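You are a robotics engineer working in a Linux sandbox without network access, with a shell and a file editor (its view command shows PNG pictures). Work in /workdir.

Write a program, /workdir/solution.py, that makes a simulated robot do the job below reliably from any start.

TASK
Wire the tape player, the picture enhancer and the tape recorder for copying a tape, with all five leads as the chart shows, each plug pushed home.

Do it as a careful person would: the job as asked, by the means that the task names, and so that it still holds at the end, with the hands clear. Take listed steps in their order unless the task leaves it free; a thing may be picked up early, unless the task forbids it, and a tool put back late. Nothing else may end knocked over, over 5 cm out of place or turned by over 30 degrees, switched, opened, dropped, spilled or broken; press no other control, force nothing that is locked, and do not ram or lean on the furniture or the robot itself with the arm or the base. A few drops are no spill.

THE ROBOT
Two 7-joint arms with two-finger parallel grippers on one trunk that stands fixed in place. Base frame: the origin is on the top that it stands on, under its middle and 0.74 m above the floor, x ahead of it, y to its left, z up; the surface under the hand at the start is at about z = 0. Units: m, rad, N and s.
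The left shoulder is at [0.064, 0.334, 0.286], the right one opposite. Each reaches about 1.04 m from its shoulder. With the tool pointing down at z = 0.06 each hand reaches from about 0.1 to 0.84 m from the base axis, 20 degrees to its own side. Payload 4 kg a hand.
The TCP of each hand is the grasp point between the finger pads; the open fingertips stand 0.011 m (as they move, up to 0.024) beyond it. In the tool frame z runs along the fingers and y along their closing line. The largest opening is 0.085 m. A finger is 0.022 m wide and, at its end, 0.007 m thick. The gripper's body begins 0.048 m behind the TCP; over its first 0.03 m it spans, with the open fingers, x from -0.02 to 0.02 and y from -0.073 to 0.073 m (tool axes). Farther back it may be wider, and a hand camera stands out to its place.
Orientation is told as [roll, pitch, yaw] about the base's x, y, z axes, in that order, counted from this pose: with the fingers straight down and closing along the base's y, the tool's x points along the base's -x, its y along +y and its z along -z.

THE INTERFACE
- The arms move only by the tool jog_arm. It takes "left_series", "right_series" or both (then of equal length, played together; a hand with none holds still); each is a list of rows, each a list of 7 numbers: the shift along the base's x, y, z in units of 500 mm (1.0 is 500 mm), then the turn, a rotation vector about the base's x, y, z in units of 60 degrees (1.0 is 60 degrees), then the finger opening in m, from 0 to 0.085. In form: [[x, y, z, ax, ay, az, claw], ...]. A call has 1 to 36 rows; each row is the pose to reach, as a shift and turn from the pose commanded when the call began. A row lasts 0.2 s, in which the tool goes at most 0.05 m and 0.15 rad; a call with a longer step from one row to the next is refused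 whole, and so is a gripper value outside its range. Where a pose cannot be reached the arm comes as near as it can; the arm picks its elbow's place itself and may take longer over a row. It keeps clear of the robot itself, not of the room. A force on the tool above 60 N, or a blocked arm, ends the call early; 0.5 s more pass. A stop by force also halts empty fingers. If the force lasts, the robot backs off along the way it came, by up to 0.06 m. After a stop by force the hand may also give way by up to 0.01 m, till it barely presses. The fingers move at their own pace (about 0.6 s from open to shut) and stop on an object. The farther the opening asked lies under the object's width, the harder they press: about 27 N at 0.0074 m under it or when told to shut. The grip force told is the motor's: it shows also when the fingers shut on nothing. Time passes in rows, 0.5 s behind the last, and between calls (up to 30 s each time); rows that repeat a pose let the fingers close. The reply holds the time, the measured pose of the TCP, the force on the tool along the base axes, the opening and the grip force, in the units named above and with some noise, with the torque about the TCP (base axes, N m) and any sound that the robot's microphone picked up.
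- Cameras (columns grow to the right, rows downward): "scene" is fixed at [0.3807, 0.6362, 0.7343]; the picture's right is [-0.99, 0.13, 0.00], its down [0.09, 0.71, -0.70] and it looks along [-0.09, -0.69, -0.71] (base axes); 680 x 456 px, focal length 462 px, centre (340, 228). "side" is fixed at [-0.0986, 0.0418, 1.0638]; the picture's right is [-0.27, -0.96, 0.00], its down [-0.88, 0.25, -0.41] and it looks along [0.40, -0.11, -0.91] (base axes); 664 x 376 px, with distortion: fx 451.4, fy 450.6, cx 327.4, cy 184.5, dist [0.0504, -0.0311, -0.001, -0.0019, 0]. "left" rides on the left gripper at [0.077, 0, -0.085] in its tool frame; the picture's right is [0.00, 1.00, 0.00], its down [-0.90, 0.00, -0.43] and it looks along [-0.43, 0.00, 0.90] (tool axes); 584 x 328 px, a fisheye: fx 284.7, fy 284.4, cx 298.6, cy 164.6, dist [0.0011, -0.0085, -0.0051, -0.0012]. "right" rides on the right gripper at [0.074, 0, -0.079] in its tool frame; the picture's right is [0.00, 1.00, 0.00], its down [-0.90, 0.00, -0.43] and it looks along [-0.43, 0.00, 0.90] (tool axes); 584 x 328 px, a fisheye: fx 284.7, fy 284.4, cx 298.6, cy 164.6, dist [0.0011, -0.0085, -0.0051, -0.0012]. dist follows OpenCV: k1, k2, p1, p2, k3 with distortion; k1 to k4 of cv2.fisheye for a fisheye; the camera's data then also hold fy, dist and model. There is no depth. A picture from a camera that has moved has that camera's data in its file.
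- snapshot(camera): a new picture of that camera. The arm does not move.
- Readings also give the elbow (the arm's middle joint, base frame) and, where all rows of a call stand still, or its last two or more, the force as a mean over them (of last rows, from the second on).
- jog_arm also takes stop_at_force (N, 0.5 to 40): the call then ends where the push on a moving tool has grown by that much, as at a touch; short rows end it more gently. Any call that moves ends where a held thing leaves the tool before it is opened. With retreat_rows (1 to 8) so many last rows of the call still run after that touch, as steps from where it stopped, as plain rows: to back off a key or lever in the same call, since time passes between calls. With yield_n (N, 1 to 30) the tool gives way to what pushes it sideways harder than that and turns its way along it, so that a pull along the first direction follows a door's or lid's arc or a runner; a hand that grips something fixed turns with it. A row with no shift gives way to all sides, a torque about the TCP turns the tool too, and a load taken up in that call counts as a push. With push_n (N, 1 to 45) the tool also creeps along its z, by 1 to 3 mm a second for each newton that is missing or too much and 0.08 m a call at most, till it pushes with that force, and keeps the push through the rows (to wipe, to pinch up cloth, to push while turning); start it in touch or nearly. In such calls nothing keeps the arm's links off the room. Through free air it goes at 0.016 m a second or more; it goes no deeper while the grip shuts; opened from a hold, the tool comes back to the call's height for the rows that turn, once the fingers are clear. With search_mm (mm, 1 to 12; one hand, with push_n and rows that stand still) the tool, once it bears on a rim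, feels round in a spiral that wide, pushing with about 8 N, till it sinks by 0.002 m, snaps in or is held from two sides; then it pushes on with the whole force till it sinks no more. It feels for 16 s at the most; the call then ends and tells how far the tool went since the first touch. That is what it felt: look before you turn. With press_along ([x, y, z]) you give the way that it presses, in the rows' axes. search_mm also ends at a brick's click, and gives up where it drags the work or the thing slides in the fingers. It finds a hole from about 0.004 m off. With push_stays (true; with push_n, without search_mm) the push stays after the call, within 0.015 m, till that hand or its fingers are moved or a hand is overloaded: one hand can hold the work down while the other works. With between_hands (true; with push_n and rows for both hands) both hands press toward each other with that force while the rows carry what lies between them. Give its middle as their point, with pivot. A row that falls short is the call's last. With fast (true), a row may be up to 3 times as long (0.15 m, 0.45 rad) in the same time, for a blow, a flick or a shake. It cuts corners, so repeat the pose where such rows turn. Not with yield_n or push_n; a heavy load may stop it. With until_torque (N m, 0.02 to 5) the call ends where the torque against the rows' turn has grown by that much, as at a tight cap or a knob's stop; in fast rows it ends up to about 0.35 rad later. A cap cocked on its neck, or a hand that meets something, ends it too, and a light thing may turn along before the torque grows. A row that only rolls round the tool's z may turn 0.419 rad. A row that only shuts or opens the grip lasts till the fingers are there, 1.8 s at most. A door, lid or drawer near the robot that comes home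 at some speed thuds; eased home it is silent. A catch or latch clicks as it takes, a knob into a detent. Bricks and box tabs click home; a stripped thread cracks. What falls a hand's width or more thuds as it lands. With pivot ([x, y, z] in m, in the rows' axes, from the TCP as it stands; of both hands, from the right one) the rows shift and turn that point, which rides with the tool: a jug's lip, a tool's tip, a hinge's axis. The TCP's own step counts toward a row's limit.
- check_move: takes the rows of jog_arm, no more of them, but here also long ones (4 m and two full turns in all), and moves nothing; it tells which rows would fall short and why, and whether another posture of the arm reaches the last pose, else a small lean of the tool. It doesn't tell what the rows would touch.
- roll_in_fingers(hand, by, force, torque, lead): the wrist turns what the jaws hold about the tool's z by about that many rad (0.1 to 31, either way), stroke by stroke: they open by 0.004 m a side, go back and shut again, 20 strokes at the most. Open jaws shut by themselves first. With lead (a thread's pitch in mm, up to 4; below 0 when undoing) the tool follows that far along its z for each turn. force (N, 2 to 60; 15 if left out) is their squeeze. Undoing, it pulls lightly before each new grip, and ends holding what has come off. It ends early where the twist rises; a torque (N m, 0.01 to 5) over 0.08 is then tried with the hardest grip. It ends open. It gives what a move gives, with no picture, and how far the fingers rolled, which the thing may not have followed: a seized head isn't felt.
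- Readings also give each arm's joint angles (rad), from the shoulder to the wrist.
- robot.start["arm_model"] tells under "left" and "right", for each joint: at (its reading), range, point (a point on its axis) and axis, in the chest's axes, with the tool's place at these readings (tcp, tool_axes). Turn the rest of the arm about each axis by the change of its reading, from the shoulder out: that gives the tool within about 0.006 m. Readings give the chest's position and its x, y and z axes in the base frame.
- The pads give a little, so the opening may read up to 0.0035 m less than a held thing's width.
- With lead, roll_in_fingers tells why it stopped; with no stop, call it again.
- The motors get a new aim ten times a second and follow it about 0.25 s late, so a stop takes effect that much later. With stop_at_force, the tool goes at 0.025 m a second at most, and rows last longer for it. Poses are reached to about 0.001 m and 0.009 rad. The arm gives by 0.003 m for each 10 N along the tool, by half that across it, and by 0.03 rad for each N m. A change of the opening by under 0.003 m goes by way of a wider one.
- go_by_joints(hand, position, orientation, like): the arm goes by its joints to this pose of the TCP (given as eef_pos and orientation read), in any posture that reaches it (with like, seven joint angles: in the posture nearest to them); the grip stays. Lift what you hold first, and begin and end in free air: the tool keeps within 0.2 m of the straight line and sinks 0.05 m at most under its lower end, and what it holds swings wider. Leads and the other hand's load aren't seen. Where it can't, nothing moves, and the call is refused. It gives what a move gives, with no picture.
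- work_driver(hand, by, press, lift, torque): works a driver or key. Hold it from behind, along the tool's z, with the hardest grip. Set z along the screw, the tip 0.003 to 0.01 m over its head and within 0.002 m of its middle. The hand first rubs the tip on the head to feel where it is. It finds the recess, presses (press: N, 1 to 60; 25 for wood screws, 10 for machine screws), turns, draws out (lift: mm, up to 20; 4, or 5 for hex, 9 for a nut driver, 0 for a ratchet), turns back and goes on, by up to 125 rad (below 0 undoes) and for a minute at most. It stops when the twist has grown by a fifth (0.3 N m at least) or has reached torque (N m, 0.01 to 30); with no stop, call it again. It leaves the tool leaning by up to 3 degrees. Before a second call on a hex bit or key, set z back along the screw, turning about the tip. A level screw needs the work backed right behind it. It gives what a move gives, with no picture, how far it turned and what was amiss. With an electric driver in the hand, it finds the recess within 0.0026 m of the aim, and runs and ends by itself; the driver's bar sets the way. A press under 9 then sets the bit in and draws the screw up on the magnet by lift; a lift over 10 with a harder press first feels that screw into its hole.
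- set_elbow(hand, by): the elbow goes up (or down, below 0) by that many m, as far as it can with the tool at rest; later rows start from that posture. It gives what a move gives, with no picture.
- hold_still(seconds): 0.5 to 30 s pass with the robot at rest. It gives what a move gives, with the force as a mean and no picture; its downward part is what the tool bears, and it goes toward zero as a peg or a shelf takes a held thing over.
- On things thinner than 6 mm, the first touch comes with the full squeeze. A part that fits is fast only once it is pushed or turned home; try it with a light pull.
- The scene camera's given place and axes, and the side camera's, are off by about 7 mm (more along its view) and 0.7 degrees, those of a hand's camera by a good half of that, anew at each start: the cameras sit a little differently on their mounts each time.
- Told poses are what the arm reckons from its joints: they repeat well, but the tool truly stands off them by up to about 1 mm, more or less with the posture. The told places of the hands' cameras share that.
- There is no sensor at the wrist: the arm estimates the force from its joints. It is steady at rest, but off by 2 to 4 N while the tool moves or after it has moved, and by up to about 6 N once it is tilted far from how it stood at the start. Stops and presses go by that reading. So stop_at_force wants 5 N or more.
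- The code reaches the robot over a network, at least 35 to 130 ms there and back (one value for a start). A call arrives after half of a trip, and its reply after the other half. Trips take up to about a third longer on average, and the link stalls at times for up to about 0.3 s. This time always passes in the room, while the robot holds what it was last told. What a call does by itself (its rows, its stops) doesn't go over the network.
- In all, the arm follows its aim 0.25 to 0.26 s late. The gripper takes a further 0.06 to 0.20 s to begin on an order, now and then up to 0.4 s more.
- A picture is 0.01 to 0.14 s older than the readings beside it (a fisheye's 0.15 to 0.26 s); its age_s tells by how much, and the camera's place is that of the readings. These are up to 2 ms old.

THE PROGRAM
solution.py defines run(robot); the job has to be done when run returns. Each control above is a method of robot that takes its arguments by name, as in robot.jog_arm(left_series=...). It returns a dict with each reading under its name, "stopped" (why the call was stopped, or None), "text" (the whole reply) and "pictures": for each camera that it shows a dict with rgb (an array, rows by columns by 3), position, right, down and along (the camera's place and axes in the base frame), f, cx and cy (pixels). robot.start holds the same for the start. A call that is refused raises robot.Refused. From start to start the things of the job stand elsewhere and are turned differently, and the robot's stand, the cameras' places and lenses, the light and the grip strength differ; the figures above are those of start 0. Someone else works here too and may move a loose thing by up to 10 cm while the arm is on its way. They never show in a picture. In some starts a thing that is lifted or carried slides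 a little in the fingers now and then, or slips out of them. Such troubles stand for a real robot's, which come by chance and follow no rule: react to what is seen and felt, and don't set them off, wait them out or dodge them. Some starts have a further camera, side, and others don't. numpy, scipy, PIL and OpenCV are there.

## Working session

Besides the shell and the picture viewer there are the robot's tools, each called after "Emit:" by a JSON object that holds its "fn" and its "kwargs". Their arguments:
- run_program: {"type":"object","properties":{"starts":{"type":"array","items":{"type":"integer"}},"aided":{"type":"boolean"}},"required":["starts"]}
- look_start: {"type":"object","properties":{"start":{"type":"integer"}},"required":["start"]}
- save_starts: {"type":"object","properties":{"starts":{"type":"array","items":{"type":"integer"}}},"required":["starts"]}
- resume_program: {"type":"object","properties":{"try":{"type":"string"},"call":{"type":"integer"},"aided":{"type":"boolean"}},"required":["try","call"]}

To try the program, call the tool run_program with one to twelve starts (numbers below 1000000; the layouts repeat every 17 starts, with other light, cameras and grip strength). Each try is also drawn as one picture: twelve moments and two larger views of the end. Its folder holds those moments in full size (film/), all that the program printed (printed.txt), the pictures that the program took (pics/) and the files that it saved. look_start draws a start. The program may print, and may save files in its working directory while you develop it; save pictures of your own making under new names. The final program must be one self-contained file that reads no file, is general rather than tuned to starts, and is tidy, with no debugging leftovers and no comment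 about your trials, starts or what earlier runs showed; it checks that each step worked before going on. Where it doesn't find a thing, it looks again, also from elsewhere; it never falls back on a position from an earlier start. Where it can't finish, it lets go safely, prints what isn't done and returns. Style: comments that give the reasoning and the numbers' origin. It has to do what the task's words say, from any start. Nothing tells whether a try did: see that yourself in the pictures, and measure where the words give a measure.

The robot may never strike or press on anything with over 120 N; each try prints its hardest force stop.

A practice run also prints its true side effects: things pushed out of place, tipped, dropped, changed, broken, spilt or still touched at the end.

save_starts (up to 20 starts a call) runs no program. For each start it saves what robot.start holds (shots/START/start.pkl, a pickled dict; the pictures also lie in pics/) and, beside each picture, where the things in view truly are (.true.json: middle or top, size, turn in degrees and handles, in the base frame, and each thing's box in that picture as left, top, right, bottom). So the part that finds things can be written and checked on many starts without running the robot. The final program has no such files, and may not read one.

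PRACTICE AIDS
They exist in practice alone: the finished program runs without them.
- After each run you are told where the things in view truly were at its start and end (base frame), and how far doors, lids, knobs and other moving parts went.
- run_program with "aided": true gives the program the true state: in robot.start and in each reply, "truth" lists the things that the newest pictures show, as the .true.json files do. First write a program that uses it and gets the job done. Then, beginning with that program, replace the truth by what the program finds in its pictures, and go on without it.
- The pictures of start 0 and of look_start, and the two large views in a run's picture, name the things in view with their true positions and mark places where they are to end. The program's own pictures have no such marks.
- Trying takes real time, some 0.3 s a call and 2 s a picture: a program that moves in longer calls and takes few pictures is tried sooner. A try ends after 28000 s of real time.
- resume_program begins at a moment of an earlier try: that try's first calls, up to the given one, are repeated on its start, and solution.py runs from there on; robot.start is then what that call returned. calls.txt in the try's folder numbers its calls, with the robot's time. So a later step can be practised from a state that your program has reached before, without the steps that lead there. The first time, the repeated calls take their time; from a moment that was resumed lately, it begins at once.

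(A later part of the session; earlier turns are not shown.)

```bash
cd /workdir && cat src/70_plan.py
```

```text
# ---------------------------------------------------------------------------------------------
# Planning a carry
# ---------------------------------------------------------------------------------------------
# A plug lies flat and has to go in upright. So the fingers shut across it with the hand leaning
# back over the cable; a quarter turn forward then stands it on its pin, with the hand still
# above the device. What is held has a frame: x along the lead toward the pin, z toward the hand.
# Choices are ranked by costs, scaled so that 1 is a marked drawback.

GRIP_STATION = 0.0195   # behind the barrel's face; the pads then clear the device by 4 mm
HOVER = 0.012           # of the pin's tip over the device
LEAST_CLEARANCE = 0.003


def hold(lean, depth, reverse=False):
    """The tool's pose in the frame of what it holds. It leans toward the cable by `lean`, and
    the pads' lowest corner reaches `depth` past the lead's axis. The camera is on the pin's
    side unless `reverse`."""
    sin, cos = np.sin(abs(lean)), np.cos(lean)
    # The pads touch the lead from `first` to `last`, counted from that corner.
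    first = -depth * sin / cos
    last = min(depth * cos / max(sin, 1e-6), 2 * PAD_HALF * cos + (depth - 2 * PAD_HALF * sin) * sin / cos)
    last = depth * cos / sin if depth < 2 * PAD_HALF * sin else last
    way = 1 if lean >= 0 else -1
    x, z = np.array([cos, 0, way * sin]), np.array([way * sin, 0, -cos])
    tcp = np.array([-way * (first + last) / 2, 0, -depth]) + way * PAD_HALF * x - PAD_END * z
    return aligned(tcp, -x if reverse else x, z)


@dataclass(eq=False)
class Grasp:
    frame: np.ndarray     # of the lead, once the shutting fingers have turned it straight
    hold: np.ndarray
    station: float        # how far along the lead from the barrel's face
    gap: float            # of the fingers as they come down
    kind: tuple           # grasps of a kind are alike for the arm
    cost: float

    @property
    def tool(self):
        return self.frame @ self.hold

    @property
    def width(self):
        return 2 * (BARREL_RADIUS if self.station < BARREL_LENGTH else CABLE_RADIUS)


@dataclass(eq=False)
class Carry:
    grasp: Grasp
    end: np.ndarray       # the frame that the lead is brought to
    cost: float
    way_in: list = None   # the tool's poses: aloft, just over the lead, and at it
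    way: list = None      # ... from the lift to just over the end
    way_out: list = None  # ... and from the end back aloft
    hand: str = None
    posture: np.ndarray = None

    @property
    def path(self):
        return steps_through(self.way_in + self.way + self.way_out)


class Planner:
    """Finds the ways in which one plug, as just seen, can be carried."""

    def __init__(self, body, plug, cable, ground, whim):
        self.body, self.room = body, body.room
        self.plug, self.cable, self.ground = plug, cable, ground
        self.whim = whim   # a random part of the costs, so that a failure is not just repeated

    def grasps(self, stations, leans, skews, reversals):
        """The grasps that have room, the best of each kind. Skewed ones fit in nearer to a
        device; the flat pads turn the light plug straight as they shut."""
        found = []
        for (station, point, along), roll in itertools.product(stations, np.radians(np.arange(-150, 181, 30))):
            radius = BARREL_RADIUS if station <= PLUG_LENGTH else CABLE_RADIUS
            frame = aligned(point, along, EZ + 0.001 * EX) @ pose(0, turn(roll * EX))
            aloft = self.room.work(point) > radius + 0.003
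            if roll and not aloft:
                continue
            depths = {BARREL_RADIUS: 0.0, 0.0095: -0.2} if aloft else {radius - 0.0004: 0.0}
            for lean, skew, reverse, depth in itertools.product(np.radians(leans), np.radians(skews), reversals, depths):
                gap = round(2 * radius + 0.010 + 0.022 * abs(np.sin(skew)), 3)
                found.append(Grasp(frame @ pose(0, turn(skew * EZ)), hold(lean, depth, reverse), station, gap,
                                   (round(station / 0.05), roll, lean, skew, reverse),
                                   4 * skew ** 2 + depths[depth] + 0.6 * (radius < BARREL_RADIUS) + 8 * station))
        for gap, width in {(g.gap, g.width) for g in found}:
            group = [g for g in found if (g.gap, g.width) == (gap, width)]
            tools, balls = np.array([g.tool for g in group]), hand_balls(gap)
            clear, arch = self.body.clearance(tools, balls)
            tips = np.concatenate([b[b[:, 2] > -0.005] for b in (balls, hand_balls(width))])
            pinch = (self.ground.distance(carried(tools, tips[:, :3])) - tips[:, 3]).min(1)
            costs = (0.6 * ramp(clear, 0.005, LEAST_CLEARANCE) + 25 * arch + 60 * self.push(tools, balls)
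                     + 0.5 * ramp(pinch, 0.005, 0) + 4 * ramp(pinch, 0, -0.003))
            for grasp, cost, fits in zip(group, costs, clear > LEAST_CLEARANCE):
                grasp.cost += cost + self.whim * self.body.random.random() if fits else np.inf
        best = {g.kind: g for g in sorted(found, key=lambda g: -g.cost) if np.isfinite(g.cost)}
        return sorted(best.values(), key=lambda g: g.cost)

    def cable_stations(self):
        """Places to take the cable. Where it is low the fingers go right down to the surface,
        since its height is known less well than that."""
        stations = []
        for i in range(2, len(self.cable) - 2, 2):
            point, along = self.cable[i].copy(), self.cable[i - 2] - self.cable[i + 2]
            if point[2] < self.room.support(point) + 0.012:
                point[2], along[2] = self.room.support(point) + CABLE_RADIUS, 0
            stations.append((PLUG_LENGTH + i * CABLE_STEP, point, unit(along)))
        return stations

    def ends(self, socket, held):
        """The frames in which a plug that is held so can stand in the socket, and their costs."""
        foot, partner = self.room.socket(socket), PARTNER[socket]
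        first = partner not in self.room.seated
        # The cable bends away from the hand. It should bend toward the lead's other socket,
        # and also toward the front while the other plug still lies there.
        best_side = heading(unit(foot - self.room.socket(partner)) - 0.5 * first * self.room.front(socket))
        sides = np.arange(0, 2 * np.pi, np.pi / 12)
        ends = np.array([aligned(foot + GRIP_STATION * EZ, -EZ, side) for side in level(sides)])
        clear, arch = self.body.clearance(ends @ held, hand_balls(READY_GAP))
        # From a hand that is low the camera doesn't see the ring.
        costs = (25 * arch + 0.3 * ramp(clear, 0.008, 0.004) + 0.7 * (0.85 - held[0, 2])
                 + (0.5 if first else 0.15) * wrap(sides - best_side) ** 2
                 + self.whim * self.body.random.random(len(sides)))
        return ends[clear > 0.004], costs[clear > 0.004]

    def seating(self, socket, limit=3.5):
        """The best carry that ends in the socket, or None."""
        plug = self.plug
        grasps = self.grasps([(GRIP_STATION, plug.point(GRIP_STATION), plug.axis)],
                             (58, 50, 42, 32, 22, 12), (0, -12, 12, -24, 24), (False,))
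        carries = [Carry(grasp, end, grasp.cost + cost) for grasp in grasps[:30]
                   for end, cost in zip(*self.ends(socket, grasp.hold)) if grasp.cost + cost < limit + self.whim]
        # Coming from the front, the plug passes no standing ones, and keeps its mate off the devices.
        over = (PIN_LENGTH[plug.colour] + HOVER) * EZ
        before = (0.05 if PARTNER[socket] in self.room.seated else 0.09) * self.room.front(socket)
        return self.best(carries, lambda carry, arm: self.lift(carry, arm, over + before, over))

    def pressing(self, socket):
        """The best way to a hold on a plug that stands in the socket, or None."""
        carries = []
        for lean in np.radians((55, 35)):
            held = hold(lean, BARREL_RADIUS + 0.002)
            for side, (end, cost) in enumerate(zip(*self.ends(socket, held))):
                grasp = Grasp(shifted(end, 0.005 * EZ), held, GRIP_STATION, READY_GAP, (lean, side), 0)
                carries.append(Carry(grasp, end, cost))
        return self.best(carries, lambda carry, arm: replace(carry, way=[]))

    def shifting(self, socket):
        """The best carry to a place from which the plug can be seated, or None. For this the
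        hand may lean any way, and take the cable where the plug is hemmed in."""
        plug = self.plug
        stations = [(behind, plug.point(behind), plug.axis) for behind in (0.013, 0.007, GRIP_STATION)]
        stations += self.cable_stations()
        grasps = self.grasps(stations, (0, -25, 25, -50, 50), (0, -25, 25), (False, True))[:60]
        for centre, axis, pull in self.resting_places(socket) if grasps else []:
            laid = Plug(plug.colour, centre, axis)
            # Let go, a plug swings round by up to 20 degrees toward where its cable pulls.
            sprung = Plug(plug.colour, centre, unit(axis + 0.4 * unit(pull)))
            if not all(Planner(self.body, p, p.point([0.04, 0.05]), self.ground, 0).seating(socket, limit)
                       for p, limit in ((laid, 2.0), (sprung, 2.6))):
                continue
            carries = [Carry(g, aligned(laid.point(g.station) + self.rest_height(g) * EZ, axis, EZ), g.cost)
                       for g in grasps]
            # A plug that hangs from the fingers is set down first, and its cable laid behind it.
            carry = self.best(carries, lambda c, arm: self.lift(
                c, arm, (0.025 + c.grasp.station) * EZ + 0.5 * (c.grasp.station - 0.013) * axis, 0.02 * EZ))
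            if carry:
                return carry
        return None

    @staticmethod
    def rest_height(grasp):
        """How far above a lying plug's axis this hold ends, with the fingertips just clear."""
        corners = outward(grasp.hold, [(PAD_HALF, 0, PAD_END), (-PAD_HALF, 0, PAD_END)])
        return max(0, -corners[:, 2].min() - BARREL_RADIUS) + 0.001

    def resting_places(self, socket):
        """Free, flat places with room for the hand, that the cable can reach:
        (centre, axis, the way from the cable's far part to there)."""
        plug, room, partner = self.plug, self.room, PARTNER[socket]
        spots = self.ground.points[::9, ::9].reshape(-1, 3) + (BARREL_RADIUS - CABLE_RADIUS) * EZ
        spots = spots[(self.ground.freedom(spots) > 0.015) & (norm(spots - plug.centre) > 0.01)]
        axes = np.tile(level(np.arange(0, 2 * np.pi, np.pi / 8)), (len(spots), 1))
        centres = np.repeat(spots, 16, 0)
        tails, on_table = centres - 0.025 * axes, centres[:, 2] < 0.02
        if partner in room.seated:
            # The arch takes up about 0.09 m of the cable, and the way down to the table more.
            anchor, reach = room.socket(partner), CABLE_LENGTH[plug.colour] - np.where(on_table, 0.125, 0.09)
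        else:
            anchor, reach = self.cable[-1] + 0.1 * unit(self.cable[-1] - plug.centre), 1.0
        pull = (tails - anchor) * [1, 1, 0]
        free = np.minimum.reduce([self.ground.freedom(centres + ahead * axes) for ahead in (0.012, -0.005, -0.02)])
        columns = np.minimum.reduce([norm(centres - foot) for foot in room.columns])
        frames = np.tile(np.eye(4), (len(axes), 1, 1))
        frames[:, :3, 0], frames[:, :3, 1], frames[:, :3, 3] = axes, np.cross(EZ, axes), centres - 0.0065 * axes
        costs = (4 * norm(centres - plug.centre) + 0.3 * (1 - axes @ plug.axis) + 2 * (1 - (axes * unit(pull)).sum(1))
                 + ramp(free, 0.032, 0.018) + 1.5 * ramp(columns, 0.24, 0.12) + 2 * ramp(room.furniture(centres), 0.17, 0.06)
                 + ramp(norm(pull), 0.14, 0.07) + (2.0 if plug.colour == "white" else 0.3) * ~on_table
                 + self.whim * self.body.random.random(len(axes)))
        order = np.argsort(costs)
        order = order[((free > 0.016) & (norm(pull) < reach))[order]][:1200]
        if not len(order):
            return
        costs[order] += np.min([self.drawback(socket, frames[order], lean) for lean in np.radians((55, 40, 25))], 0)
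        for _ in range(8):
            best = order[costs[order].argmin()]
            yield centres[best], axes[best], pull[best]
            costs += 10 * (norm(centres - centres[best]) + 0.08 * norm(axes - axes[best]) < 0.06)

    def drawback(self, socket, frames, lean):
        """A quick estimate of what it costs to seat plugs that lie in these frames."""
        body, held = self.body, hold(lean, BARREL_RADIUS)
        ends, end_costs = self.ends(socket, held)
        # The plug may settle a little off, so the hand needs its room with some to spare.
        tools = frames @ hold(lean, -0.01)
        clear, arch = body.clearance(tools, hand_balls(READY_GAP + 0.02))
        reach = np.full(len(frames), 9.0)
        for hand, arm in body.arms.items() if len(ends) else []:
            index, q = arm.postures(ends @ held)
            wrists, span = arm.wrist(tools), arm.span(tools)
            free = np.minimum(norm((wrists - body.arms[OTHER[hand]].points[0])[:, :2]) - 0.07, self.room.furniture(wrists))
            reach = np.minimum(reach, end_costs[index[body.spare(hand, q, PARKED) > 0.005]].min(initial=9)
                               + 3 * (ramp(span, 0.33, 0.28) + ramp(span, 0.66, 0.72) + ramp(free, 0.12, 0.07)))
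        return 3 * ramp(clear, 0.018, 0) + 25 * arch + reach

    def freeing(self):
        """For a cable that a device stands on: the poses in which one hand holds the device back
        (aloft, before it, at it), that arm's posture, and the carry by which the other hand draws
        the cable out to the front. Unheld, the device would ride along. None if there is no way."""
        cable, ahead = self.cable, np.arange(0, 0.12, CABLE_STEP)
        onward = unit((cable[-1] - (cable[-10] if len(cable) > 10 else self.plug.centre)) * [1, 1, 0])
        run = np.r_[cable, cable[-1] + np.outer(ahead, onward)]
        gaps = {device: np.maximum(device.distance(run), 0.003) + 1e-4 * np.arange(len(run)) + (run[:, 2] > 0.025)
                for device in self.room.devices.values()}
        device = min(gaps, key=lambda d: gaps[d].min())
        if gaps[device].min() > 0.02:
            return None
        entry = run[gaps[device].argmin()] * [1, 1, 0]
        front, aside = -device.frame[:3, 0], -device.frame[:3, 1] * np.sign(onward @ device.frame[:3, 1])

        # Taken by its sleeve, the plug cannot slide through the fingers.
        stations = [(behind, self.plug.point(behind), self.plug.axis) for behind in (PLUG_LENGTH, GRIP_STATION)]
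        carries = []
        for grasp in self.grasps(stations + self.cable_stations(), (0, -25, 25), (0,), (False, True))[:24]:
            grasp.cost += 0.7 * (grasp.station < BARREL_LENGTH)
            start = shifted(grasp.frame, 0.006 * EZ)   # just over the other cables
            slack = norm(start[:2, 3] - entry[:2])
            for angle, draw in itertools.product(np.radians((20, 35, 50)), (0.16, 0.12, 0.08)):
                way = np.cos(angle) * front + np.sin(angle) * aside
                frames = [aligned(entry + length * way + start[2, 3] * EZ, way, EZ)
                          for length in (0.9 * slack, slack + draw, slack + draw - 0.03)]
                carries.append(Carry(grasp, shifted(frames[-1], -0.004 * EZ), grasp.cost + angle - 20 * draw,
                                     way=[frame @ grasp.hold for frame in [start] + frames]))
        for hand, poses, posture in self.braces(device, entry, aside)[:8]:
            carry = self.best(carries, lambda carry, arm: carry, {OTHER[hand]: posture})
            if carry:
                return poses, posture, carry
        return None

    def braces(self, device, entry, aside):
        """Ways to set shut fingertips against the device's front near `entry`, with the hand
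        leaning away from the side that is pulled to: (hand, poses, posture)."""
        front, half, found = -device.frame[:3, 0], device.size / 2, []
        across = np.clip(inward(device.frame, entry)[1], 0.035 - half[1], half[1] - 0.035)
        spot, balls = outward(device.frame, [-half[0], across, 1.2 * half[2]]), hand_balls(0.0)
        for lean, swing in np.radians(list(itertools.product((45, 55, 30), (55, 70, 35)))):
            back = np.cos(lean) * EZ + np.sin(lean) * (np.cos(swing) * front - np.sin(swing) * aside)
            tool = aligned(spot + PAD_END * back, unit(EZ - back[2] * back), -back)
            gap = (device.distance(outward(tool, balls[:, :3])) - balls[:, 3]).min()
            tool = shifted(tool, (0.002 - gap) * front)
            near = shifted(tool, 0.015 * front)
            poses = [self.body.aloft(near), near, tool]
            for hand, arm in self.body.arms.items():
                q = arm.postures([tool])[1]
                spare = self.body.rehearse(hand, q, [steps_through(poses[::-1])] * len(q), PARKED)
                if len(q) and spare.max() > 0:
                    found.append((hand, poses, q[spare.argmax()]))
        return sorted(found, key=lambda brace: self.body.arms[brace[0]].points[0] @ aside)

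    def with_approach(self, carry):
        """The carry with its ways in and out; None if there is no room for them."""
        body, grasp, last = self.body, carry.grasp, carry.end @ carry.grasp.hold
        near = shifted(grasp.tool, 0.025 * grasp.frame[:3, 2])
        way_in = [body.aloft(near), near, grasp.tool]
        tools, balls = steps_through(way_in, 0.008), hand_balls(grasp.gap)
        if body.clearance(tools, balls)[0].min() < LEAST_CLEARANCE:
            return None
        # Drawn well back along their length, the fingers slip out of any loop of the cable.
        for back in (0.08, 0.055, 0.03):
            off = shifted(last, 0.02 * carry.end[:3, 2] - back * last[:3, 2])
            way_out = [last, off, body.aloft(off)]
            hull = outward(off, np.r_[HAND_HULL[:, :3], [WRIST]])
            if (body.clearance(steps_through(way_out, 0.008), hand_balls(READY_GAP))[0].min() > LEAST_CLEARANCE
                    and (back < 0.04 or self.room.furniture(hull).min() > 0.085)):
                return replace(carry, way_in=way_in, way_out=way_out, cost=carry.cost + 20 * self.push(tools, balls).max())
        return None

    def push(self, tools, balls):
        """How far hands at these poses would push the plug's own cable aside."""
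        distance = cKDTree(self.cable).query(carried(tools, balls[:, :3]), distance_upper_bound=0.05)[0]
        return np.maximum(balls[:, 3] + CABLE_RADIUS - distance, 0).max(1)

    def lift(self, carry, arm, *stops):
        """The carry with its way through the air; None if there is no room for one.
        `stops` are the last two places that it passes, counted from its end."""
        grasp = carry.grasp
        # The lead is tipped the short way and turned about the upright, both at once.
        start, arrival = grasp.frame[:3, 3], carry.end[:3, 3] + stops[0]
        whole = Rotation.from_matrix(carry.end[:3, :3] @ grasp.frame[:3, :3].T)
        spin = wrap(2 * np.arctan2(*whole.as_quat()[2:])) * EZ
        tip = rotvec(turn(-spin) @ whole.as_matrix())
        ahead = np.array([min(grasp.station, GRIP_STATION) + a for a in (0.006, -0.007, -0.02)])
        held = np.c_[inward(grasp.hold, np.outer(ahead, EX)), [0.006] * 3]
        balls = np.r_[hand_balls(grasp.width), held]
        shares = np.linspace(0, 1, 7)
        for height in np.unique(np.maximum(max(start[2] + 0.025, arrival[2] - 0.02), [0, 0.10, 0.125, 0.16, 0.19])):
            a, b = np.r_[start[:2], height], np.r_[arrival[:2], max(height, arrival[2])]
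            frames = [pose(a + s * (b - a), turn(s * spin) @ turn(s * tip) @ grasp.frame[:3, :3]) for s in shares]
            way = [frame @ grasp.hold for frame in frames + [shifted(carry.end, stops[1])]]
            if arm.span(way).min() < 0.295:
                continue
            clear, arch = self.body.clearance(steps_through(way, 0.012, 0.08), balls)
            if clear.min() > 0.008:
                return replace(carry, way=way, cost=carry.cost + 10 * arch.max() + 5 * max(height - 0.125, 0))
        return None

    def best(self, carries, with_way, rivals=dict.fromkeys(HANDS, PARKED)):
        """Of the carries that an arm can make from end to end in one posture, the best.
        `rivals` names the hands to try, each with the posture of the other arm meanwhile."""
        body, postures, best = self.body, {}, None
        carries, approached = sorted(carries, key=lambda c: c.cost), functools.cache(self.with_approach)

        def ends(carry):
            return ((carry.grasp.kind, shifted(carry.grasp.tool, 0.05 * EZ)),
                    (tuple(np.round((carry.end @ carry.grasp.hold)[:3] * 25).ravel()), carry.end @ carry.grasp.hold))

        for first in range(0, len(carries), 16):
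            batch = carries[first:first + 16]
            if best and batch[0].cost > best.cost - 0.4:
                break
            for hand, rival in rivals.items():
                arm = body.arms[hand]
                new = {key: tool for carry in batch for key, tool in ends(carry) if (hand, key) not in postures}
                if new:
                    index, q = arm.postures(list(new.values()))
                    fits = body.spare(hand, q, rival) > -0.005
                    postures.update({(hand, key): q[fits & (index == i)] for i, key in enumerate(new)})
                laid_out = [with_way(approached(carry), arm) for carry in batch
                            if all(len(postures[hand, key]) for key, _ in ends(carry)) and approached(carry)]
                tries = [(carry, q) for carry in laid_out if carry for q in postures[hand, carry.grasp.kind]]
                if not tries:
                    continue
                paths = {carry: carry.path for carry in {carry for carry, _ in tries}}
                q, _ = arm.follow(np.array([q for _, q in tries]), np.array([c.way_in[0] for c, _ in tries]), 4)
                spares = body.rehearse(hand, q, [paths[carry] for carry, _ in tries], rival)
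                efforts = norm((q - body.joints(hand)) * JOINT_WEIGHT)
                for (carry, _), posture, spare, effort in zip(tries, q, spares, efforts):
                    cost = carry.cost + 0.08 * effort + 0.6 * ramp(spare, 0.025, 0)
                    if spare > 0 and (best is None or cost < best.cost):
                        best = replace(carry, cost=cost, hand=hand, posture=posture)
        return best
```

```bash
cd /workdir && cat src/80_job.py
```

```text
# ---------------------------------------------------------------------------------------------
# The job
# ---------------------------------------------------------------------------------------------

# From the middle of the row outward: so no finished lead hangs over a socket that is still
# empty, and the hand, which ends up on the outer side, meets no standing plug.
ORDER = [("player", "VIDEO OUT"), ("enhancer", "IN"), ("recorder", "VIDEO IN"), ("enhancer", "OUT"),
         ("player", "SOUND 2"), ("recorder", "SOUND 1"), ("player", "SOUND 1"), ("recorder", "SOUND 2"),
         ("player", "PAUSE"), ("recorder", "PAUSE")]
MOST_TRIES = 10        # for each socket
TUG = 11               # N; a free lead pulls with under 1 N, but the reading drifts by up to 6


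class Job:
    def __init__(self, robot):
        self.body, self.room = Body(robot), None
        self.sighted = {colour: [] for colour in CHART}   # free plugs, roughly, as last seen
        self.tries = dict.fromkeys(ORDER, 0)
        self.setbacks = dict.fromkeys(ORDER, 0)
        self.missed = np.zeros(3)
        self.caught = set()   # colours of the leads that resisted a carry
        self.unsure = set()   # sockets to look at
        self.loose = []       # sockets whose plug may not be home, the likeliest first

    # Looking

    def find_devices(self):
        body, views = self.body, list(self.body.first_views)
        for hand in HANDS:
            body.grip(hand, READY_GAP)
        for pan in (0.3, -0.6, 0.3, None):
            devices = {name: fit_device(name, [ring for view in views for ring in find_rings(view, size[2])])
                       for name, (size, _) in DEVICES.items()}
            if all(devices.values()):
                break
            if pan is None:
                raise Setback("not all three devices were found")
            for hand in HANDS:   # back and up from where they start, the hands meet nothing
                tool = body.tool(hand)
                goal = pose(tool[:3, 3] + [-0.035, 0, 0.02], turn(pan * EX) @ tool[:3, :3])
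                body.jog(hand, steps_through([tool, goal, goal]))
                views.append(body.view(hand))
        self.room = body.room = Room(devices, [arm.points[0] * [1, 1, 0] for arm in body.arms.values()])
        body.tracker = Tracker(body.cameras, devices)
        for view in views:
            body.tracker.learn(view)

    def note_plugs(self, view, colours):
        for colour in colours:
            for plug in spot_plugs(view, colour, self.room):
                same = [p for p in self.sighted[colour] if norm(p.centre - plug.centre) < 0.03]
                self.forget(plug, 0.03)
                self.sighted[colour].append(max(same + [plug], key=lambda p: p.match))

    def forget(self, plug, within):
        self.sighted[plug.colour] = [p for p in self.sighted[plug.colour] if norm(p.centre - plug.centre) > within]

    def survey(self, ahead, aside, colours):
        """Looks down on a part of the table, counted from the middle of the enhancer."""
        target = self.room.devices["enhancer"].frame[:3, 3] + [ahead, aside, 0]
        eyes = [np.array([x, target[1] - share * aside, z]) for share in (0, 0.2) for z in (0.38, 0.44)
                for x in np.clip(target[0] + np.array([-0.04, 0.04]), 0.22, 0.4)]
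        view = self.body.look_at("left" if aside > 0 else "right", target, eyes, (EX, -EX))
        if view:
            self.note_plugs(view, colours)

    def close_views(self, guess):
        """Two pictures from either side of the plug: a cable shows its height only across it."""
        along, target = level(heading(guess.axis)), guess.point(0.03)
        hands = HANDS if target[1] + 0.15 * along[1] > 0 else HANDS[::-1]
        views, sides = [], (-20, 20)
        for _ in range(2):
            spares = (sides[0] + 12, sides[1] - 12, sides[0] - 15, sides[1] + 15)
            for distances, hand, angles in itertools.product(((0.2, 0.25, 0.3), (0.35, 0.4)), hands, (sides, spares)):
                view = None
                for distance in distances:
                    eyes = [target + distance * unit(turn(angle * along) @ EZ + slant * along)
                            for angle in np.radians(angles) for slant in (-0.3, 0, 0.3)]
                    view = view or self.body.look_at(hand, target, [e for e in eyes if self.room.in_sight(e, guess.centre)])
                if view:
                    views.append(view)
                    sight = view.eye - target
                    sides = np.degrees(np.arctan2(sight @ np.cross(along, EZ), sight[2])) + np.array([-40, 40])
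                    break
        return views

    def find_plug(self, socket):
        """A free plug of the socket's lead, measured from close by, with the pictures. If both
        are free it takes the one at the socket's end of the lead."""
        colour, here, there = LEAD_OF[socket], self.room.socket(socket), self.room.socket(PARTNER[socket])
        side, free, checked = np.sign(here[1] - there[1]), 2 - (PARTNER[socket] in self.room.seated), []
        parts = [(ahead, aside * side) for ahead, aside in (
            (-0.17, 0.2), (-0.17, -0.2), (-0.1, 0.42), (-0.1, -0.42), (0, 0.12), (0, -0.12),
            (-0.3, 0.1), (-0.3, 0.5), (-0.3, -0.5), (0.03, 0.4), (0.03, -0.4))]

        def credit(plug):
            return plug.match - 0.15 * sum(norm(plug.centre - place) < 0.04 for place in checked)

        def fitness(plug):
            return side * (0.03 * plug.axis[1] + 0.3 * np.clip(plug.centre[1] - (here[1] + there[1]) / 2, -0.3, 0.3))

        for _ in range(25):
            # The more of the table has been searched, the poorer a guess is worth a close look.
            early = len(parts) > 7
            likely = [p for p in self.sighted[colour] if credit(p) > (0.42 if early else 0.3 if parts else 0.18)]
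            guess = max(likely, default=None, key=lambda p: min(credit(p), 0.5) + fitness(p))
            if guess is None or (early and len(likely) < free and fitness(guess) < 0):
                if not parts:
                    break
                self.survey(*parts.pop(0), [colour])
                continue
            self.forget(guess, 0.05)
            checked.append(guess.centre)
            views = self.close_views(guess)
            plug = locate_plug(views, colour, guess.centre, self.room) if len(views) == 2 else None
            if plug is None:
                for view in views:
                    self.note_plugs(view, [colour])
                continue
            self.forget(plug, 0.05)
            self.sighted[colour].append(replace(plug, match=0.8))
            if norm(plug.centre - guess.centre) < 0.08 and abs(plug.axis @ unit(views[0].eye - views[1].eye)) < 0.75:
                return settled(plug, self.room), views
        raise Setback(f"no free {colour} plug was found")

    def review(self):
        """Looks down on the unsure sockets of one device. Where no hole shows from any of three
        sides, a plug stands."""
        body, room, name = self.body, self.room, min(self.unsure)[0]
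        covered = [socket for socket in self.unsure if socket[0] == name]
        self.unsure -= set(covered)
        for slant in ((-0.3, 0), (-0.1, 0.35), (-0.6, -0.3)):
            target = np.mean([room.socket(socket) for socket in covered], 0)
            hands = HANDS if target[1] > 0 else HANDS[::-1]
            eyes = [target + distance * unit([*slant, 1]) for distance in (0.26, 0.3, 0.34)]
            view = body.look_at(hands[0], target, eyes, (EX, -EX)) or body.look_at(hands[1], target, eyes)
            for socket in [s for s in covered if view and seen_empty(view, room.socket(s))]:
                covered.remove(socket)
                room.seated.pop(socket, None)
            if not covered or (self.all_snapped() and set(covered) <= set(room.seated)):
                return
        for socket in set(covered) - set(room.seated):
            room.seated[socket] = room.front(socket)
            self.loose.insert(0, socket)

    def all_snapped(self):
        return self.body.snaps - self.body.pops >= len(self.room.seated)

    # Handling

    def get_ready(self, carry):
        """Brings the hand aloft over the lead, in a posture that lasts through the carry."""
        body, hand = self.body, carry.hand

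        def hindered():
            return body.rehearse(hand, body.joints(hand)[None], [carry.path])[0] < -0.003

        if body.rehearse(hand, carry.posture[None], [carry.path])[0] < 0.003:
            body.park(OTHER[hand])
        body.reach(hand, carry.posture)
        if hindered():
            body.park(OTHER[hand])
        if hindered():
            body.go_by_joints(hand, body.route(hand, [carry.posture]))
        if hindered():
            raise Setback(f"the {hand} arm has no room for the carry")

    def take(self, carry, plug):
        body, hand, grasp = self.body, carry.hand, carry.grasp
        body.opening[hand] = grasp.gap
        body.move(hand, *carry.way_in[:2], step=0.025)
        view = body.view(hand)
        if grasp.station < BARREL_LENGTH and view.shows(plug.centre):
            again = refine_plug([view], plug, lying=True)
            if (again.match < 0.15 or norm(again.centre - plug.centre) > 0.008) and not self.seen_twice(plug):
                raise Setback("the plug is not where it was measured")
        # A cable is so thin that the fingertips have to graze what it lies on.
        goal = shifted(grasp.tool, -0.001 * (grasp.station > BARREL_LENGTH) * grasp.frame[:3, 2])
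        body.move(hand, goal, step=0.004, stop_at_force=9)
        if norm((body.tool(hand) - goal)[:3, 3]) > 0.0035:
            raise Setback("the fingers came down on something")
        body.grip(hand, 0.0)
        self.check_hold(carry)

    def seen_twice(self, plug):
        """Whether the plug was missed at this same place before, and yet was found there again."""
        before, self.missed = self.missed, plug.centre
        return norm(plug.centre - before) < 0.004

    def check_hold(self, carry):
        gap = self.body.gap(carry.hand)
        # On the barrel, or else on the cable or the sleeve; the pads give a little.
        least, most = (0.0112, 0.015) if carry.grasp.station < BARREL_LENGTH else (0.0008, 0.014)
        if not least < gap < most:
            raise Setback(f"the fingers, {1000 * gap:.1f} mm apart, do not hold the lead as they should")

    def push_home(self, carry, socket):
        """Pushes the held plug in until it snaps."""
        body, hand = self.body, carry.hand
        body.view(hand)   # the rings, from close by, set the socket's place right
        shift = self.room.socket(socket) + GRIP_STATION * EZ - carry.end[:3, 3]
        if norm(shift) > 0.01:
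            raise Setback("the device has moved")
        over, home = shifted(carry.way[-1], shift), shifted(carry.way_out[0], shift)
        body.move(hand, over)
        heard = body.snaps
        body.move(hand, shifted(home, -0.008 * EZ), step=0.002, stop_at_force=15)
        for options in ({"push_n": 16, "search_mm": 5}, {"push_n": 24}):
            if body.snaps == heard:
                self.check_hold(carry)
                body.jog(hand, [body.tool(hand)] * 2, press_along=[0, 0, -1], **options)
        if body.snaps == heard:
            raise Setback("the plug did not snap in")

    def let_go(self, carry):
        self.body.grip(carry.hand, READY_GAP)
        self.body.move(carry.hand, *carry.way_out[1:], step=0.015)

    def carry_out(self, carry, plug, socket=None):
        """Makes the carry: into the socket, or else onto its resting place. After a mishap it
        lays the lead back where it was."""
        body, hand = self.body, carry.hand
        self.get_ready(carry)
        gone = []
        try:
            self.take(carry, plug)
            for part in (carry.way[:1], carry.way[1:]):
                gone += part
                stopped = body.move(hand, *part, step=0.02, stop_at_force=TUG)
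                self.check_hold(carry)
                if stopped:
                    self.caught.add(plug.colour)
                    raise Setback("the lead is caught")
            if socket:
                self.unsure.add(socket)
                self.push_home(carry, socket)
                self.unsure.remove(socket)
                self.room.seated[socket] = -carry.end[:3, 2]
            else:
                body.move(hand, carry.way_out[0], step=0.004, stop_at_force=7)
        except Setback:
            if body.gap(hand) < 0.0008:
                self.forget(plug, 0.05)
            self.lay_back(carry, gone)
            raise
        self.forget(plug, 0.05)
        self.let_go(carry)

    def press(self, socket):
        """Takes hold of a plug that stands in its socket, and pushes it home."""
        body, lean = self.body, self.room.seated.pop(socket)   # it is no obstacle to this hold
        plug = Plug(LEAD_OF[socket], self.room.socket(socket) + 0.018 * EZ, -EZ)
        carry = Planner(body, plug, plug.point([0.04, 0.05]), None, 0).pressing(socket)
        self.room.seated[socket] = lean
        if carry is None:
            raise Setback(f"no way to press the {LEAD_OF[socket]} plug")
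        self.get_ready(carry)
        try:
            body.move(carry.hand, *carry.way_in[:2], step=0.025)
            body.move(carry.hand, carry.way_in[2], step=0.004, stop_at_force=7)
            body.grip(carry.hand, 0.0)
            if body.gap(carry.hand) < 0.006:   # something else covered the hole
                del self.room.seated[socket]
            self.check_hold(carry)
            body.move(carry.hand, shifted(carry.way_out[0], -0.008 * EZ), step=0.002, stop_at_force=15)
        finally:
            self.let_go(carry)

    def lay_back(self, carry, gone):
        body, hand = self.body, carry.hand
        if gone and body.gap(hand) > 0.0008:
            reached = np.argmin([np.abs(tool - body.tool(hand)).max() for tool in gone])
            body.jog(hand, steps_through([body.tool(hand), *gone[reached::-1], carry.way_in[1]], 0.02))
            body.jog(hand, steps_through([body.tool(hand), carry.grasp.tool], 0.004), stop_at_force=7)
        body.grip(hand, max(READY_GAP, carry.grasp.gap))
        body.jog(hand, steps_through([body.tool(hand), body.aloft(body.tool(hand))], 0.02))

    def study(self, socket):
        plug, views = self.find_plug(socket)
        return Planner(self.body, plug, trace_cable(views, plug, self.room), Ground(views, plug, self.room),
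                       min(0.3 * self.setbacks[socket], 1.5))

    def free(self, plug, brace, posture, carry):
        """Draws the cable out from under a device, which the other hand holds back."""
        body, hand, helper = self.body, carry.hand, OTHER[carry.hand]
        body.park(hand)
        body.reach(helper, body.arms[helper].follow(posture[None], brace[0], 8)[0][0])
        body.opening[helper], body.bracing = 0.0, helper
        try:
            body.move(helper, brace[1], step=0.02)
            body.move(helper, brace[2], step=0.004, stop_at_force=7)
            self.get_ready(carry)
            try:
                self.take(carry, plug)
                # The cable comes at about the device's weight, 25 N.
                body.move(hand, *carry.way[:-1], step=0.01, stop_at_force=40)
                body.move(hand, shifted(body.tool(hand), carry.way[-1][:3, 3] - carry.way[-2][:3, 3]), step=0.01)
                self.forget(plug, 0.05)
            finally:
                self.lay_back(carry, [])
        finally:
            body.opening[helper], body.bracing = READY_GAP, None
            near = shifted(body.tool(helper), brace[1][:3, 3] - brace[2][:3, 3])
            body.jog(helper, steps_through([body.tool(helper), near, body.aloft(near)], 0.02))

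    def advance(self, socket):
        """Seats a plug in the socket, or moves it to where that can be done next time."""
        if LEAD_OF[socket] in self.caught:
            self.caught.remove(LEAD_OF[socket])
            for end in (socket, PARTNER[socket]):
                planner = end not in self.room.seated and self.study(end)
                plan = planner and planner.freeing()
                if plan:
                    return self.free(planner.plug, *plan)
        planner = self.study(socket)
        plug = planner.plug
        seating = planner.seating(socket)
        shifting = planner.shifting(socket) if seating is None or self.tries[socket] % 4 == 0 else None
        carry = shifting or seating
        if carry is None:
            raise Setback(f"no way to take the {plug.colour} plug where it lies")
        self.carry_out(carry, plug, None if shifting else socket)
        self.forget(plug, 0.05)
        # The plug at the other end is drawn along once the cable is taut.
        end = carry.end[:3, 3]
        reach = CABLE_LENGTH[plug.colour] - (0 if shifting else 0.12)
        for other in self.sighted[plug.colour]:
            pull = (end - other.centre) * [1, 1, 0]
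            other.centre = other.centre + unit(pull) * max(0, norm(pull) - reach)
        if shifting:
            axis = carry.end[:3, 0]
            self.sighted[plug.colour].append(Plug(plug.colour, end + (carry.grasp.station - 0.013) * axis, axis, 1.0))

    def work(self):
        self.find_devices()
        for aside in (-0.36, -0.15, 0.36, 0.15):
            self.survey(-0.17, aside, CHART)
        body, seated, pops, finished = self.body, self.room.seated, 0, False
        while True:
            left = [s for s in ORDER if s not in seated and self.tries[s] < MOST_TRIES]
            if body.pops > pops or not (left or finished):
                self.unsure |= set(seated)
                self.loose = list(seated)[::-1]
            pops, finished = body.pops, not left
            try:
                if self.unsure:
                    self.review()
                elif self.loose and not self.all_snapped():
                    socket = self.loose.pop(0)
                    if socket in seated:
                        self.press(socket)
                elif left:
                    # A socket that gives trouble waits, as other moves may free its lead.
                    socket = min(left, key=lambda s: ORDER.index(s) + 0.4 * self.setbacks[s])
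                    self.tries[socket] += 1
                    self.setbacks[socket] += 1
                    self.advance(socket)
                    self.setbacks[socket] -= 1
                else:
                    return
            except Setback as setback:
                print(f"Setback: {setback}.")


def run(robot):
    job = Job(robot)
    try:
        job.work()
        for hand in HANDS:
            job.body.park(hand)
    except Setback as setback:
        print(f"Stopped: {setback}.")
    undone = [socket for socket in ORDER if job.room is None or socket not in job.room.seated]
    for device, label in undone:
        print(f"Not done: the {LEAD_OF[device, label]} lead is not in the {device}'s {label}.")
    if not undone:
        print("All ten plugs are home.")
```

```bash
cd /workdir && cat src/30_view.py src/40_sockets.py
```

```text
# ---------------------------------------------------------------------------------------------
# Pictures
# ---------------------------------------------------------------------------------------------

def sample(image, pixels):
    """The image's values at these (column, row) places, interpolated; 0 outside."""
    flat = np.asarray(pixels, np.float32).reshape(-1, 2)
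    width = 1024   # cv2.remap takes no long lists, so they are folded
    grid = np.zeros((len(flat) // width + 1, width, 2), np.float32)
    grid.reshape(-1, 2)[:len(flat)] = flat
    values = cv2.remap(image, grid, None, cv2.INTER_LINEAR).reshape(-1, *image.shape[2:])
    return values[:len(flat)].reshape(np.shape(pixels)[:-1] + image.shape[2:])


def likeness(rgb):
    """How much balanced colours look like each lead: about 1 on it, about 0 on the brown table,
    whose red exceeds its green by as much as its green exceeds its blue."""
    r, g, b = np.moveaxis(rgb, -1, 0)
    most, least = np.maximum(np.maximum(r, g), b), np.minimum(np.minimum(r, g), b)
    full = 0.55 * (most + 25)   # the 25 keeps the grain of dark parts from counting as colour
    maps = {"yellow": (g - b - np.maximum(0.5 * (r - g), 2 * (g - r))) / full - 0.2,
            "red": (r - g - np.abs(g - b)) / full,
            "green": (g - r - 2 * np.maximum(b - g, 0)) / full + 0.1,
            "blue": (b - np.maximum(r, g)) / full + 0.1,
            "white": np.sqrt(np.maximum(2 * least - most + 25, 0) / 130) - 0.4}
    return {colour: np.maximum(value, 0) for colour, value in maps.items()}


class Camera:
    """What is learnt about a hand's camera: how it really sits on its mount, and what white
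    looks like in it (the room's light is warm)."""

    def __init__(self, name):
        self.name = name
        self.correction = np.eye(4)
        self.whites = [np.array([1.06, 1.0, 0.88])]


class View:
    """A picture from a hand's fisheye, with what of the robot (balls) stands in its way."""

    def __init__(self, picture, camera, balls):
        self.camera = camera
        self.white = np.median(camera.whites, 0)
        self.rgb = (picture["rgb"] / self.white).astype(np.float32)
        self.maps = likeness(cv2.GaussianBlur(self.rgb, (0, 0), 0.6))
        axes = np.c_[picture["right"], picture["down"], picture["along"]]
        self.told = pose(picture["position"], turn(rotvec(axes)))
        self.focal = np.array([picture["f"], picture["fy"]])
        self.centre = np.array([picture["cx"], picture["cy"]])
        self.dist = picture["dist"]
        # Beyond about 1 rad from its axis the lens shows black.
        self.free = np.zeros(self.rgb.shape[:2], np.float32)
        cv2.circle(self.free, self.centre.astype(int).tolist(), int(self.focal[0]), 1, -1)
        self.free[:3] = self.free[-3:] = 0
        for ball in balls:
            offset = inward(self.frame, ball[:3])
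            if norm(offset) > 1.2 * ball[3] and offset[2] > 0.25 * norm(offset):
                size = 1.1 * self.focal[0] * np.arcsin(ball[3] / norm(offset))
                cv2.circle(self.free, self.project(ball[:3]).astype(int).tolist(), int(size), 0, -1)

    @property
    def frame(self):
        return self.told @ self.camera.correction

    @property
    def eye(self):
        return self.frame[:3, 3]

    def project(self, points):
        x, y, z = np.moveaxis(inward(self.frame, points), -1, 0)
        radius = np.sqrt(x * x + y * y) + 1e-12
        angle = np.minimum(np.arctan2(radius, z), 1.4)
        scale = angle * np.polyval([*self.dist[::-1], 1], angle ** 2) / radius
        return np.stack([x * scale, y * scale], -1) * self.focal + self.centre

    def colour_at(self, points):
        return sample(self.rgb, self.project(points))

    def like(self, colour, points):
        return sample(self.maps[colour], self.project(points))

    def shows(self, points):
        return sample(self.free, self.project(points)) > 0.5


# ---------------------------------------------------------------------------------------------
# Sockets and devices
# ---------------------------------------------------------------------------------------------

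class Device:
    def __init__(self, name, x, y, yaw):
        self.name = name
        self.size, self.sockets = np.array(DEVICES[name][0]), DEVICES[name][1]
        self.place = np.array([x, y, yaw])
        self.frame = pose([x, y, 0], turn(EZ * yaw))

    def socket(self, label):
        return outward(self.frame, [SOCKET_INSET - self.size[0] / 2, self.sockets[label][1],
                                    self.size[2]])

    def covers(self, points):
        local = np.abs(inward(self.frame, points))
        return (local[..., 0] < self.size[0] / 2) & (local[..., 1] < self.size[1] / 2)

    def distance(self, points):
        return box_distance(inward(self.frame, points), self.size * [0.5, 0.5, 1])


def ring_colour(rgb):
    like = likeness(rgb)
    return max(("yellow", "red", "blue", "white"), key=lambda c: 0.25 if c == "white" else like[c])


def find_rings(view, height):
    """Bright rings of a socket's size on dark ground at this height: (place, colour)."""
    cell = 0.0015
    x, y = np.mgrid[0.15:0.72:cell, -0.7:0.7:cell]
    plane = np.stack([x, y, np.full_like(x, height)], -1)
    top = view.colour_at(plane)
    radius = np.hypot(*np.mgrid[-11:12, -11:12]) * cell
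    ring = ((radius > 0.004) & (radius < RING_RADIUS)).astype(np.float32)
    # Brightness shows the white ring; strength of colour shows the others even under glare.
    shown = 2 * top.max(2) - top.min(2)
    match = cv2.matchTemplate(shown, cv2.GaussianBlur(ring, (0, 0), 1.0), cv2.TM_CCOEFF_NORMED)
    middle = (radius > 0.0055) & (radius < RING_RADIUS - 0.002)
    peaks = np.argwhere((match > 0.72) & (match == ndimage.maximum_filter(match, 15)))
    colours = [top[i:i + 23, j:j + 23][middle].mean(0) for i, j in peaks]
    return [(plane[i + 11, j + 11], ring_colour(rgb))
            for (i, j), rgb in zip(peaks, colours) if rgb.max() > 35]


def fit_device(name, rings, near=None):
    """The device's place that most rings agree with; None if no two do.
    The order of the colours tells the player from the recorder."""
    model = Device(name, 0, 0, 0)
    sockets = [(model.socket(label), colour) for label, (colour, _) in model.sockets.items()]
    best, best_score = None, 0
    for (a, colour_a), (b, colour_b) in itertools.combinations(sockets, 2):
        for (p, colour_p), (q, colour_q) in itertools.permutations(rings, 2):
            if (colour_p, colour_q) != (colour_a, colour_b) or abs(norm(p - q) - norm(a - b)) > 0.005:
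                continue
            yaw = wrap(heading(p - q) - heading(a - b))
            if abs(yaw) > 0.8:   # the fronts face the robot
                continue
            device = Device(name, *((p + q) / 2 - turn(EZ * yaw) @ (a + b) / 2)[:2], yaw)
            score = sum(np.sqrt(sum(ramp(norm(outward(device.frame, s) - r), 0.016, 0)
                                    for r, seen in rings if seen == colour))
                        for s, colour in sockets)
            if score > best_score and (near is None or norm((device.place - near.place)[:2]) < 0.13):
                best, best_score = device, score
    return best


def ring_size(view, centres):
    """The smaller radius, in pixels, that rings at these places have in the picture."""
    sight = view.eye - centres
    return view.focal[0] * RING_RADIUS * sight[..., 2] / norm(sight) ** 2


def ring_centre(view, guess):
    """The middle of the ring near `guess`, from its outer edge; None if too little of that
    edge shows. A plug or a cable may cover the rest."""
    if ring_size(view, guess) < 3.5:
        return None
    spokes, least = level(np.linspace(0, 2 * np.pi, 64, endpoint=False)), 0.62
    centre = np.array(guess, float)
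    for reach in (0.007, 0.003, 0.002):
        radii = RING_RADIUS + np.arange(-reach, reach, 0.0002)
        rgb = view.colour_at(centre + spokes[:, None] * radii[:, None])
        fall = -ndimage.gaussian_filter1d(rgb.max(2), 2, axis=1, order=1, mode="nearest")
        weight = np.maximum(fall - 0.6 * fall.max(1, keepdims=True), 0) + 1e-9
        weight *= np.abs(np.arange(len(radii)) - fall.argmax(1)[:, None]) < 8
        edge = centre + spokes * (weight @ radii / weight.sum(1))[:, None]
        edge = edge[fall.max(1) > 1.0]
        if len(edge) < least * len(spokes):
            return None
        grid = np.linspace(-reach, reach, 21)
        tries = centre + np.stack(np.meshgrid(grid, grid, [0.0]), -1).reshape(-1, 3)
        votes = ramp(np.abs(norm(edge - tries[:, None]) - RING_RADIUS), 0.0012, 0).sum(1)
        centre, radius = tries[votes.argmax()], RING_RADIUS
        for tolerance in (0.001, 0.0006, 0.0005):
            near = edge[np.abs(norm(edge - centre) - radius) < tolerance]
            rows = np.r_[np.c_[unit(near - centre)[:, :2], np.ones(len(near))], [[0, 0, 2]]]
            step = np.linalg.lstsq(rows, np.r_[norm(near - centre) - RING_RADIUS, 0], rcond=None)[0]
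            centre, radius = centre + [*step[:2], 0], RING_RADIUS + step[2]
    return centre if len(near) >= least * len(spokes) else None


def sight_rings(view, device):
    """The device's rings that show in their own colour within 7 mm of where they should be:
    {label: pixel}. A white one also tells the camera's colour cast."""
    found = {}
    for label, (colour, _) in device.sockets.items():
        centre = ring_centre(view, device.socket(label))
        if centre is None:
            continue
        rgb = np.median(view.colour_at(centre + 0.0085 * level(np.arange(0, 2 * np.pi, 0.3))), 0)
        if ring_colour(rgb) == colour:
            found[label] = view.project(centre)
            if colour == "white" and 100 < rgb.max() < 225:
                view.camera.whites.append(rgb * view.white / rgb[1])
    return found


def seen_empty(view, foot):
    """Whether the socket shows an even ring that is dark inside and all round. Open sockets
    score 0.4 to 0.85; a plug's barrel covers the hole and a part of the ring, and gives 0.3 at most."""
    spokes, slip = level(np.arange(0, 2 * np.pi, np.pi / 12)), np.linspace(-0.0015, 0.0015, 5)
    centres = foot + np.stack(np.meshgrid(slip, slip, [0.0]), -1).reshape(-1, 1, 3)
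    hole, ring, outside = (view.colour_at(centres + radius * spokes) for radius in (0.0012, 0.0075, 0.0145))
    colour = np.median(ring, 1)
    uneven = np.percentile(np.abs(ring - colour[:, None]).max(2), 85, axis=1)
    dark = np.maximum(hole.max(2).mean(1), np.percentile(outside.max(2), 75, axis=1))
    return ring_size(view, foot) > 5 and (colour.max(1) - dark - uneven > 0.35 * colour.max(1)).any()


class Tracker:
    """Keeps the devices' places and the hand cameras' mounts up to date: a Kalman filter over
    the rings in every picture. As the hands turn, an error of a mount turns with them and an
    error of a place does not, which tells the two apart."""

    MOUNT_DOUBT = np.array([0.005] * 3 + [0.007] * 3)     # as the robot's description gives it
    POSTURE_DOUBT = np.array([0.0005] * 3 + [0.002] * 3)  # likewise; anew in each picture
    PLACE_DOUBT = np.array([0.02, 0.02, 0.15])            # of a device that is newly found
    PIXEL_DOUBT = 0.4

    def __init__(self, cameras, devices):
        self.cameras, self.devices = cameras, devices
        names = [*cameras, *devices]
        sizes = [6] * len(cameras) + [3] * len(devices)
        self.slots = dict(zip(names, np.split(np.arange(sum(sizes)), np.cumsum(sizes))))
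        self.state = np.concatenate([np.zeros(6 * len(cameras))] + [d.place for d in devices.values()])
        self.cov = np.diag(np.r_[np.tile(self.MOUNT_DOUBT, len(cameras)),
                                 np.tile(self.PLACE_DOUBT, len(devices))] ** 2)

    def adopt(self, state):
        for name, camera in self.cameras.items():
            error = state[self.slots[name]]
            camera.correction = pose(error[:3], turn(error[3:]))
        for name in self.devices:
            self.devices[name] = Device(name, *state[self.slots[name]])

    def learn(self, view):
        for name in self.devices:
            device = self.devices[name]
            sockets = np.array([device.socket(label) for label in device.sockets])
            expected = (view.shows(sockets) & (ring_size(view, sockets) > 3.5)).sum()
            found = sight_rings(view, device)
            if expected >= 2 and len(found) <= expected / 2:
                # Someone may have moved it, by 0.1 m at the most.
                moved = fit_device(name, find_rings(view, device.size[2]), near=device)
                anew = sight_rings(view, moved) if moved else {}
                if len(anew) > max(1, len(found)):
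                    device, found = moved, anew
            # One ring may be a mistake; two or more that agree on another place are not.
            groups = [list(group) for size in (len(found), len(found) - 1) if size >= min(2, len(found))
                      for group in itertools.combinations(found, size) if group]
            for place, group in itertools.product((None, device.place), groups):
                if (place is None or len(group) > 1) and self.update(view, name, group, found, place):
                    break

    def update(self, view, name, labels, pixels, new_place):
        """Takes the rings in, unless they miss by more than the doubts allow."""
        state, cov, own = self.state.copy(), self.cov.copy(), self.slots[name]
        cov[own, own] += np.array([0.0001, 0.0001, 0.0007]) ** 2   # cables tug at the devices
        if new_place is not None:
            state[own], cov[own], cov[:, own] = new_place, 0, 0
            cov[own, own] = self.PLACE_DOUBT ** 2

        def foreseen(guess):
            self.adopt(guess)
            return view.project([self.devices[name].socket(label) for label in labels]).ravel()

        mount, base = self.slots[view.camera.name], foreseen(state)
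        slope = np.zeros((len(base), len(state)))
        for i in (*mount, *own):
            slope[:, i] = (foreseen(state + 1e-5 * np.eye(len(state))[i]) - base) / 1e-5
        miss = np.concatenate([pixels[label] for label in labels]) - base
        posture = slope[:, mount] * self.POSTURE_DOUBT
        weight = np.linalg.inv(slope @ cov @ slope.T + posture @ posture.T
                               + self.PIXEL_DOUBT ** 2 * np.eye(len(miss)))
        fits = miss @ weight @ miss < 2 * len(miss) + 10
        if fits:
            gain = cov @ slope.T @ weight
            self.state, self.cov = state + gain @ miss, cov - gain @ slope @ cov
            self.cov = (self.cov + self.cov.T) / 2
        self.adopt(self.state)
        return fits
```

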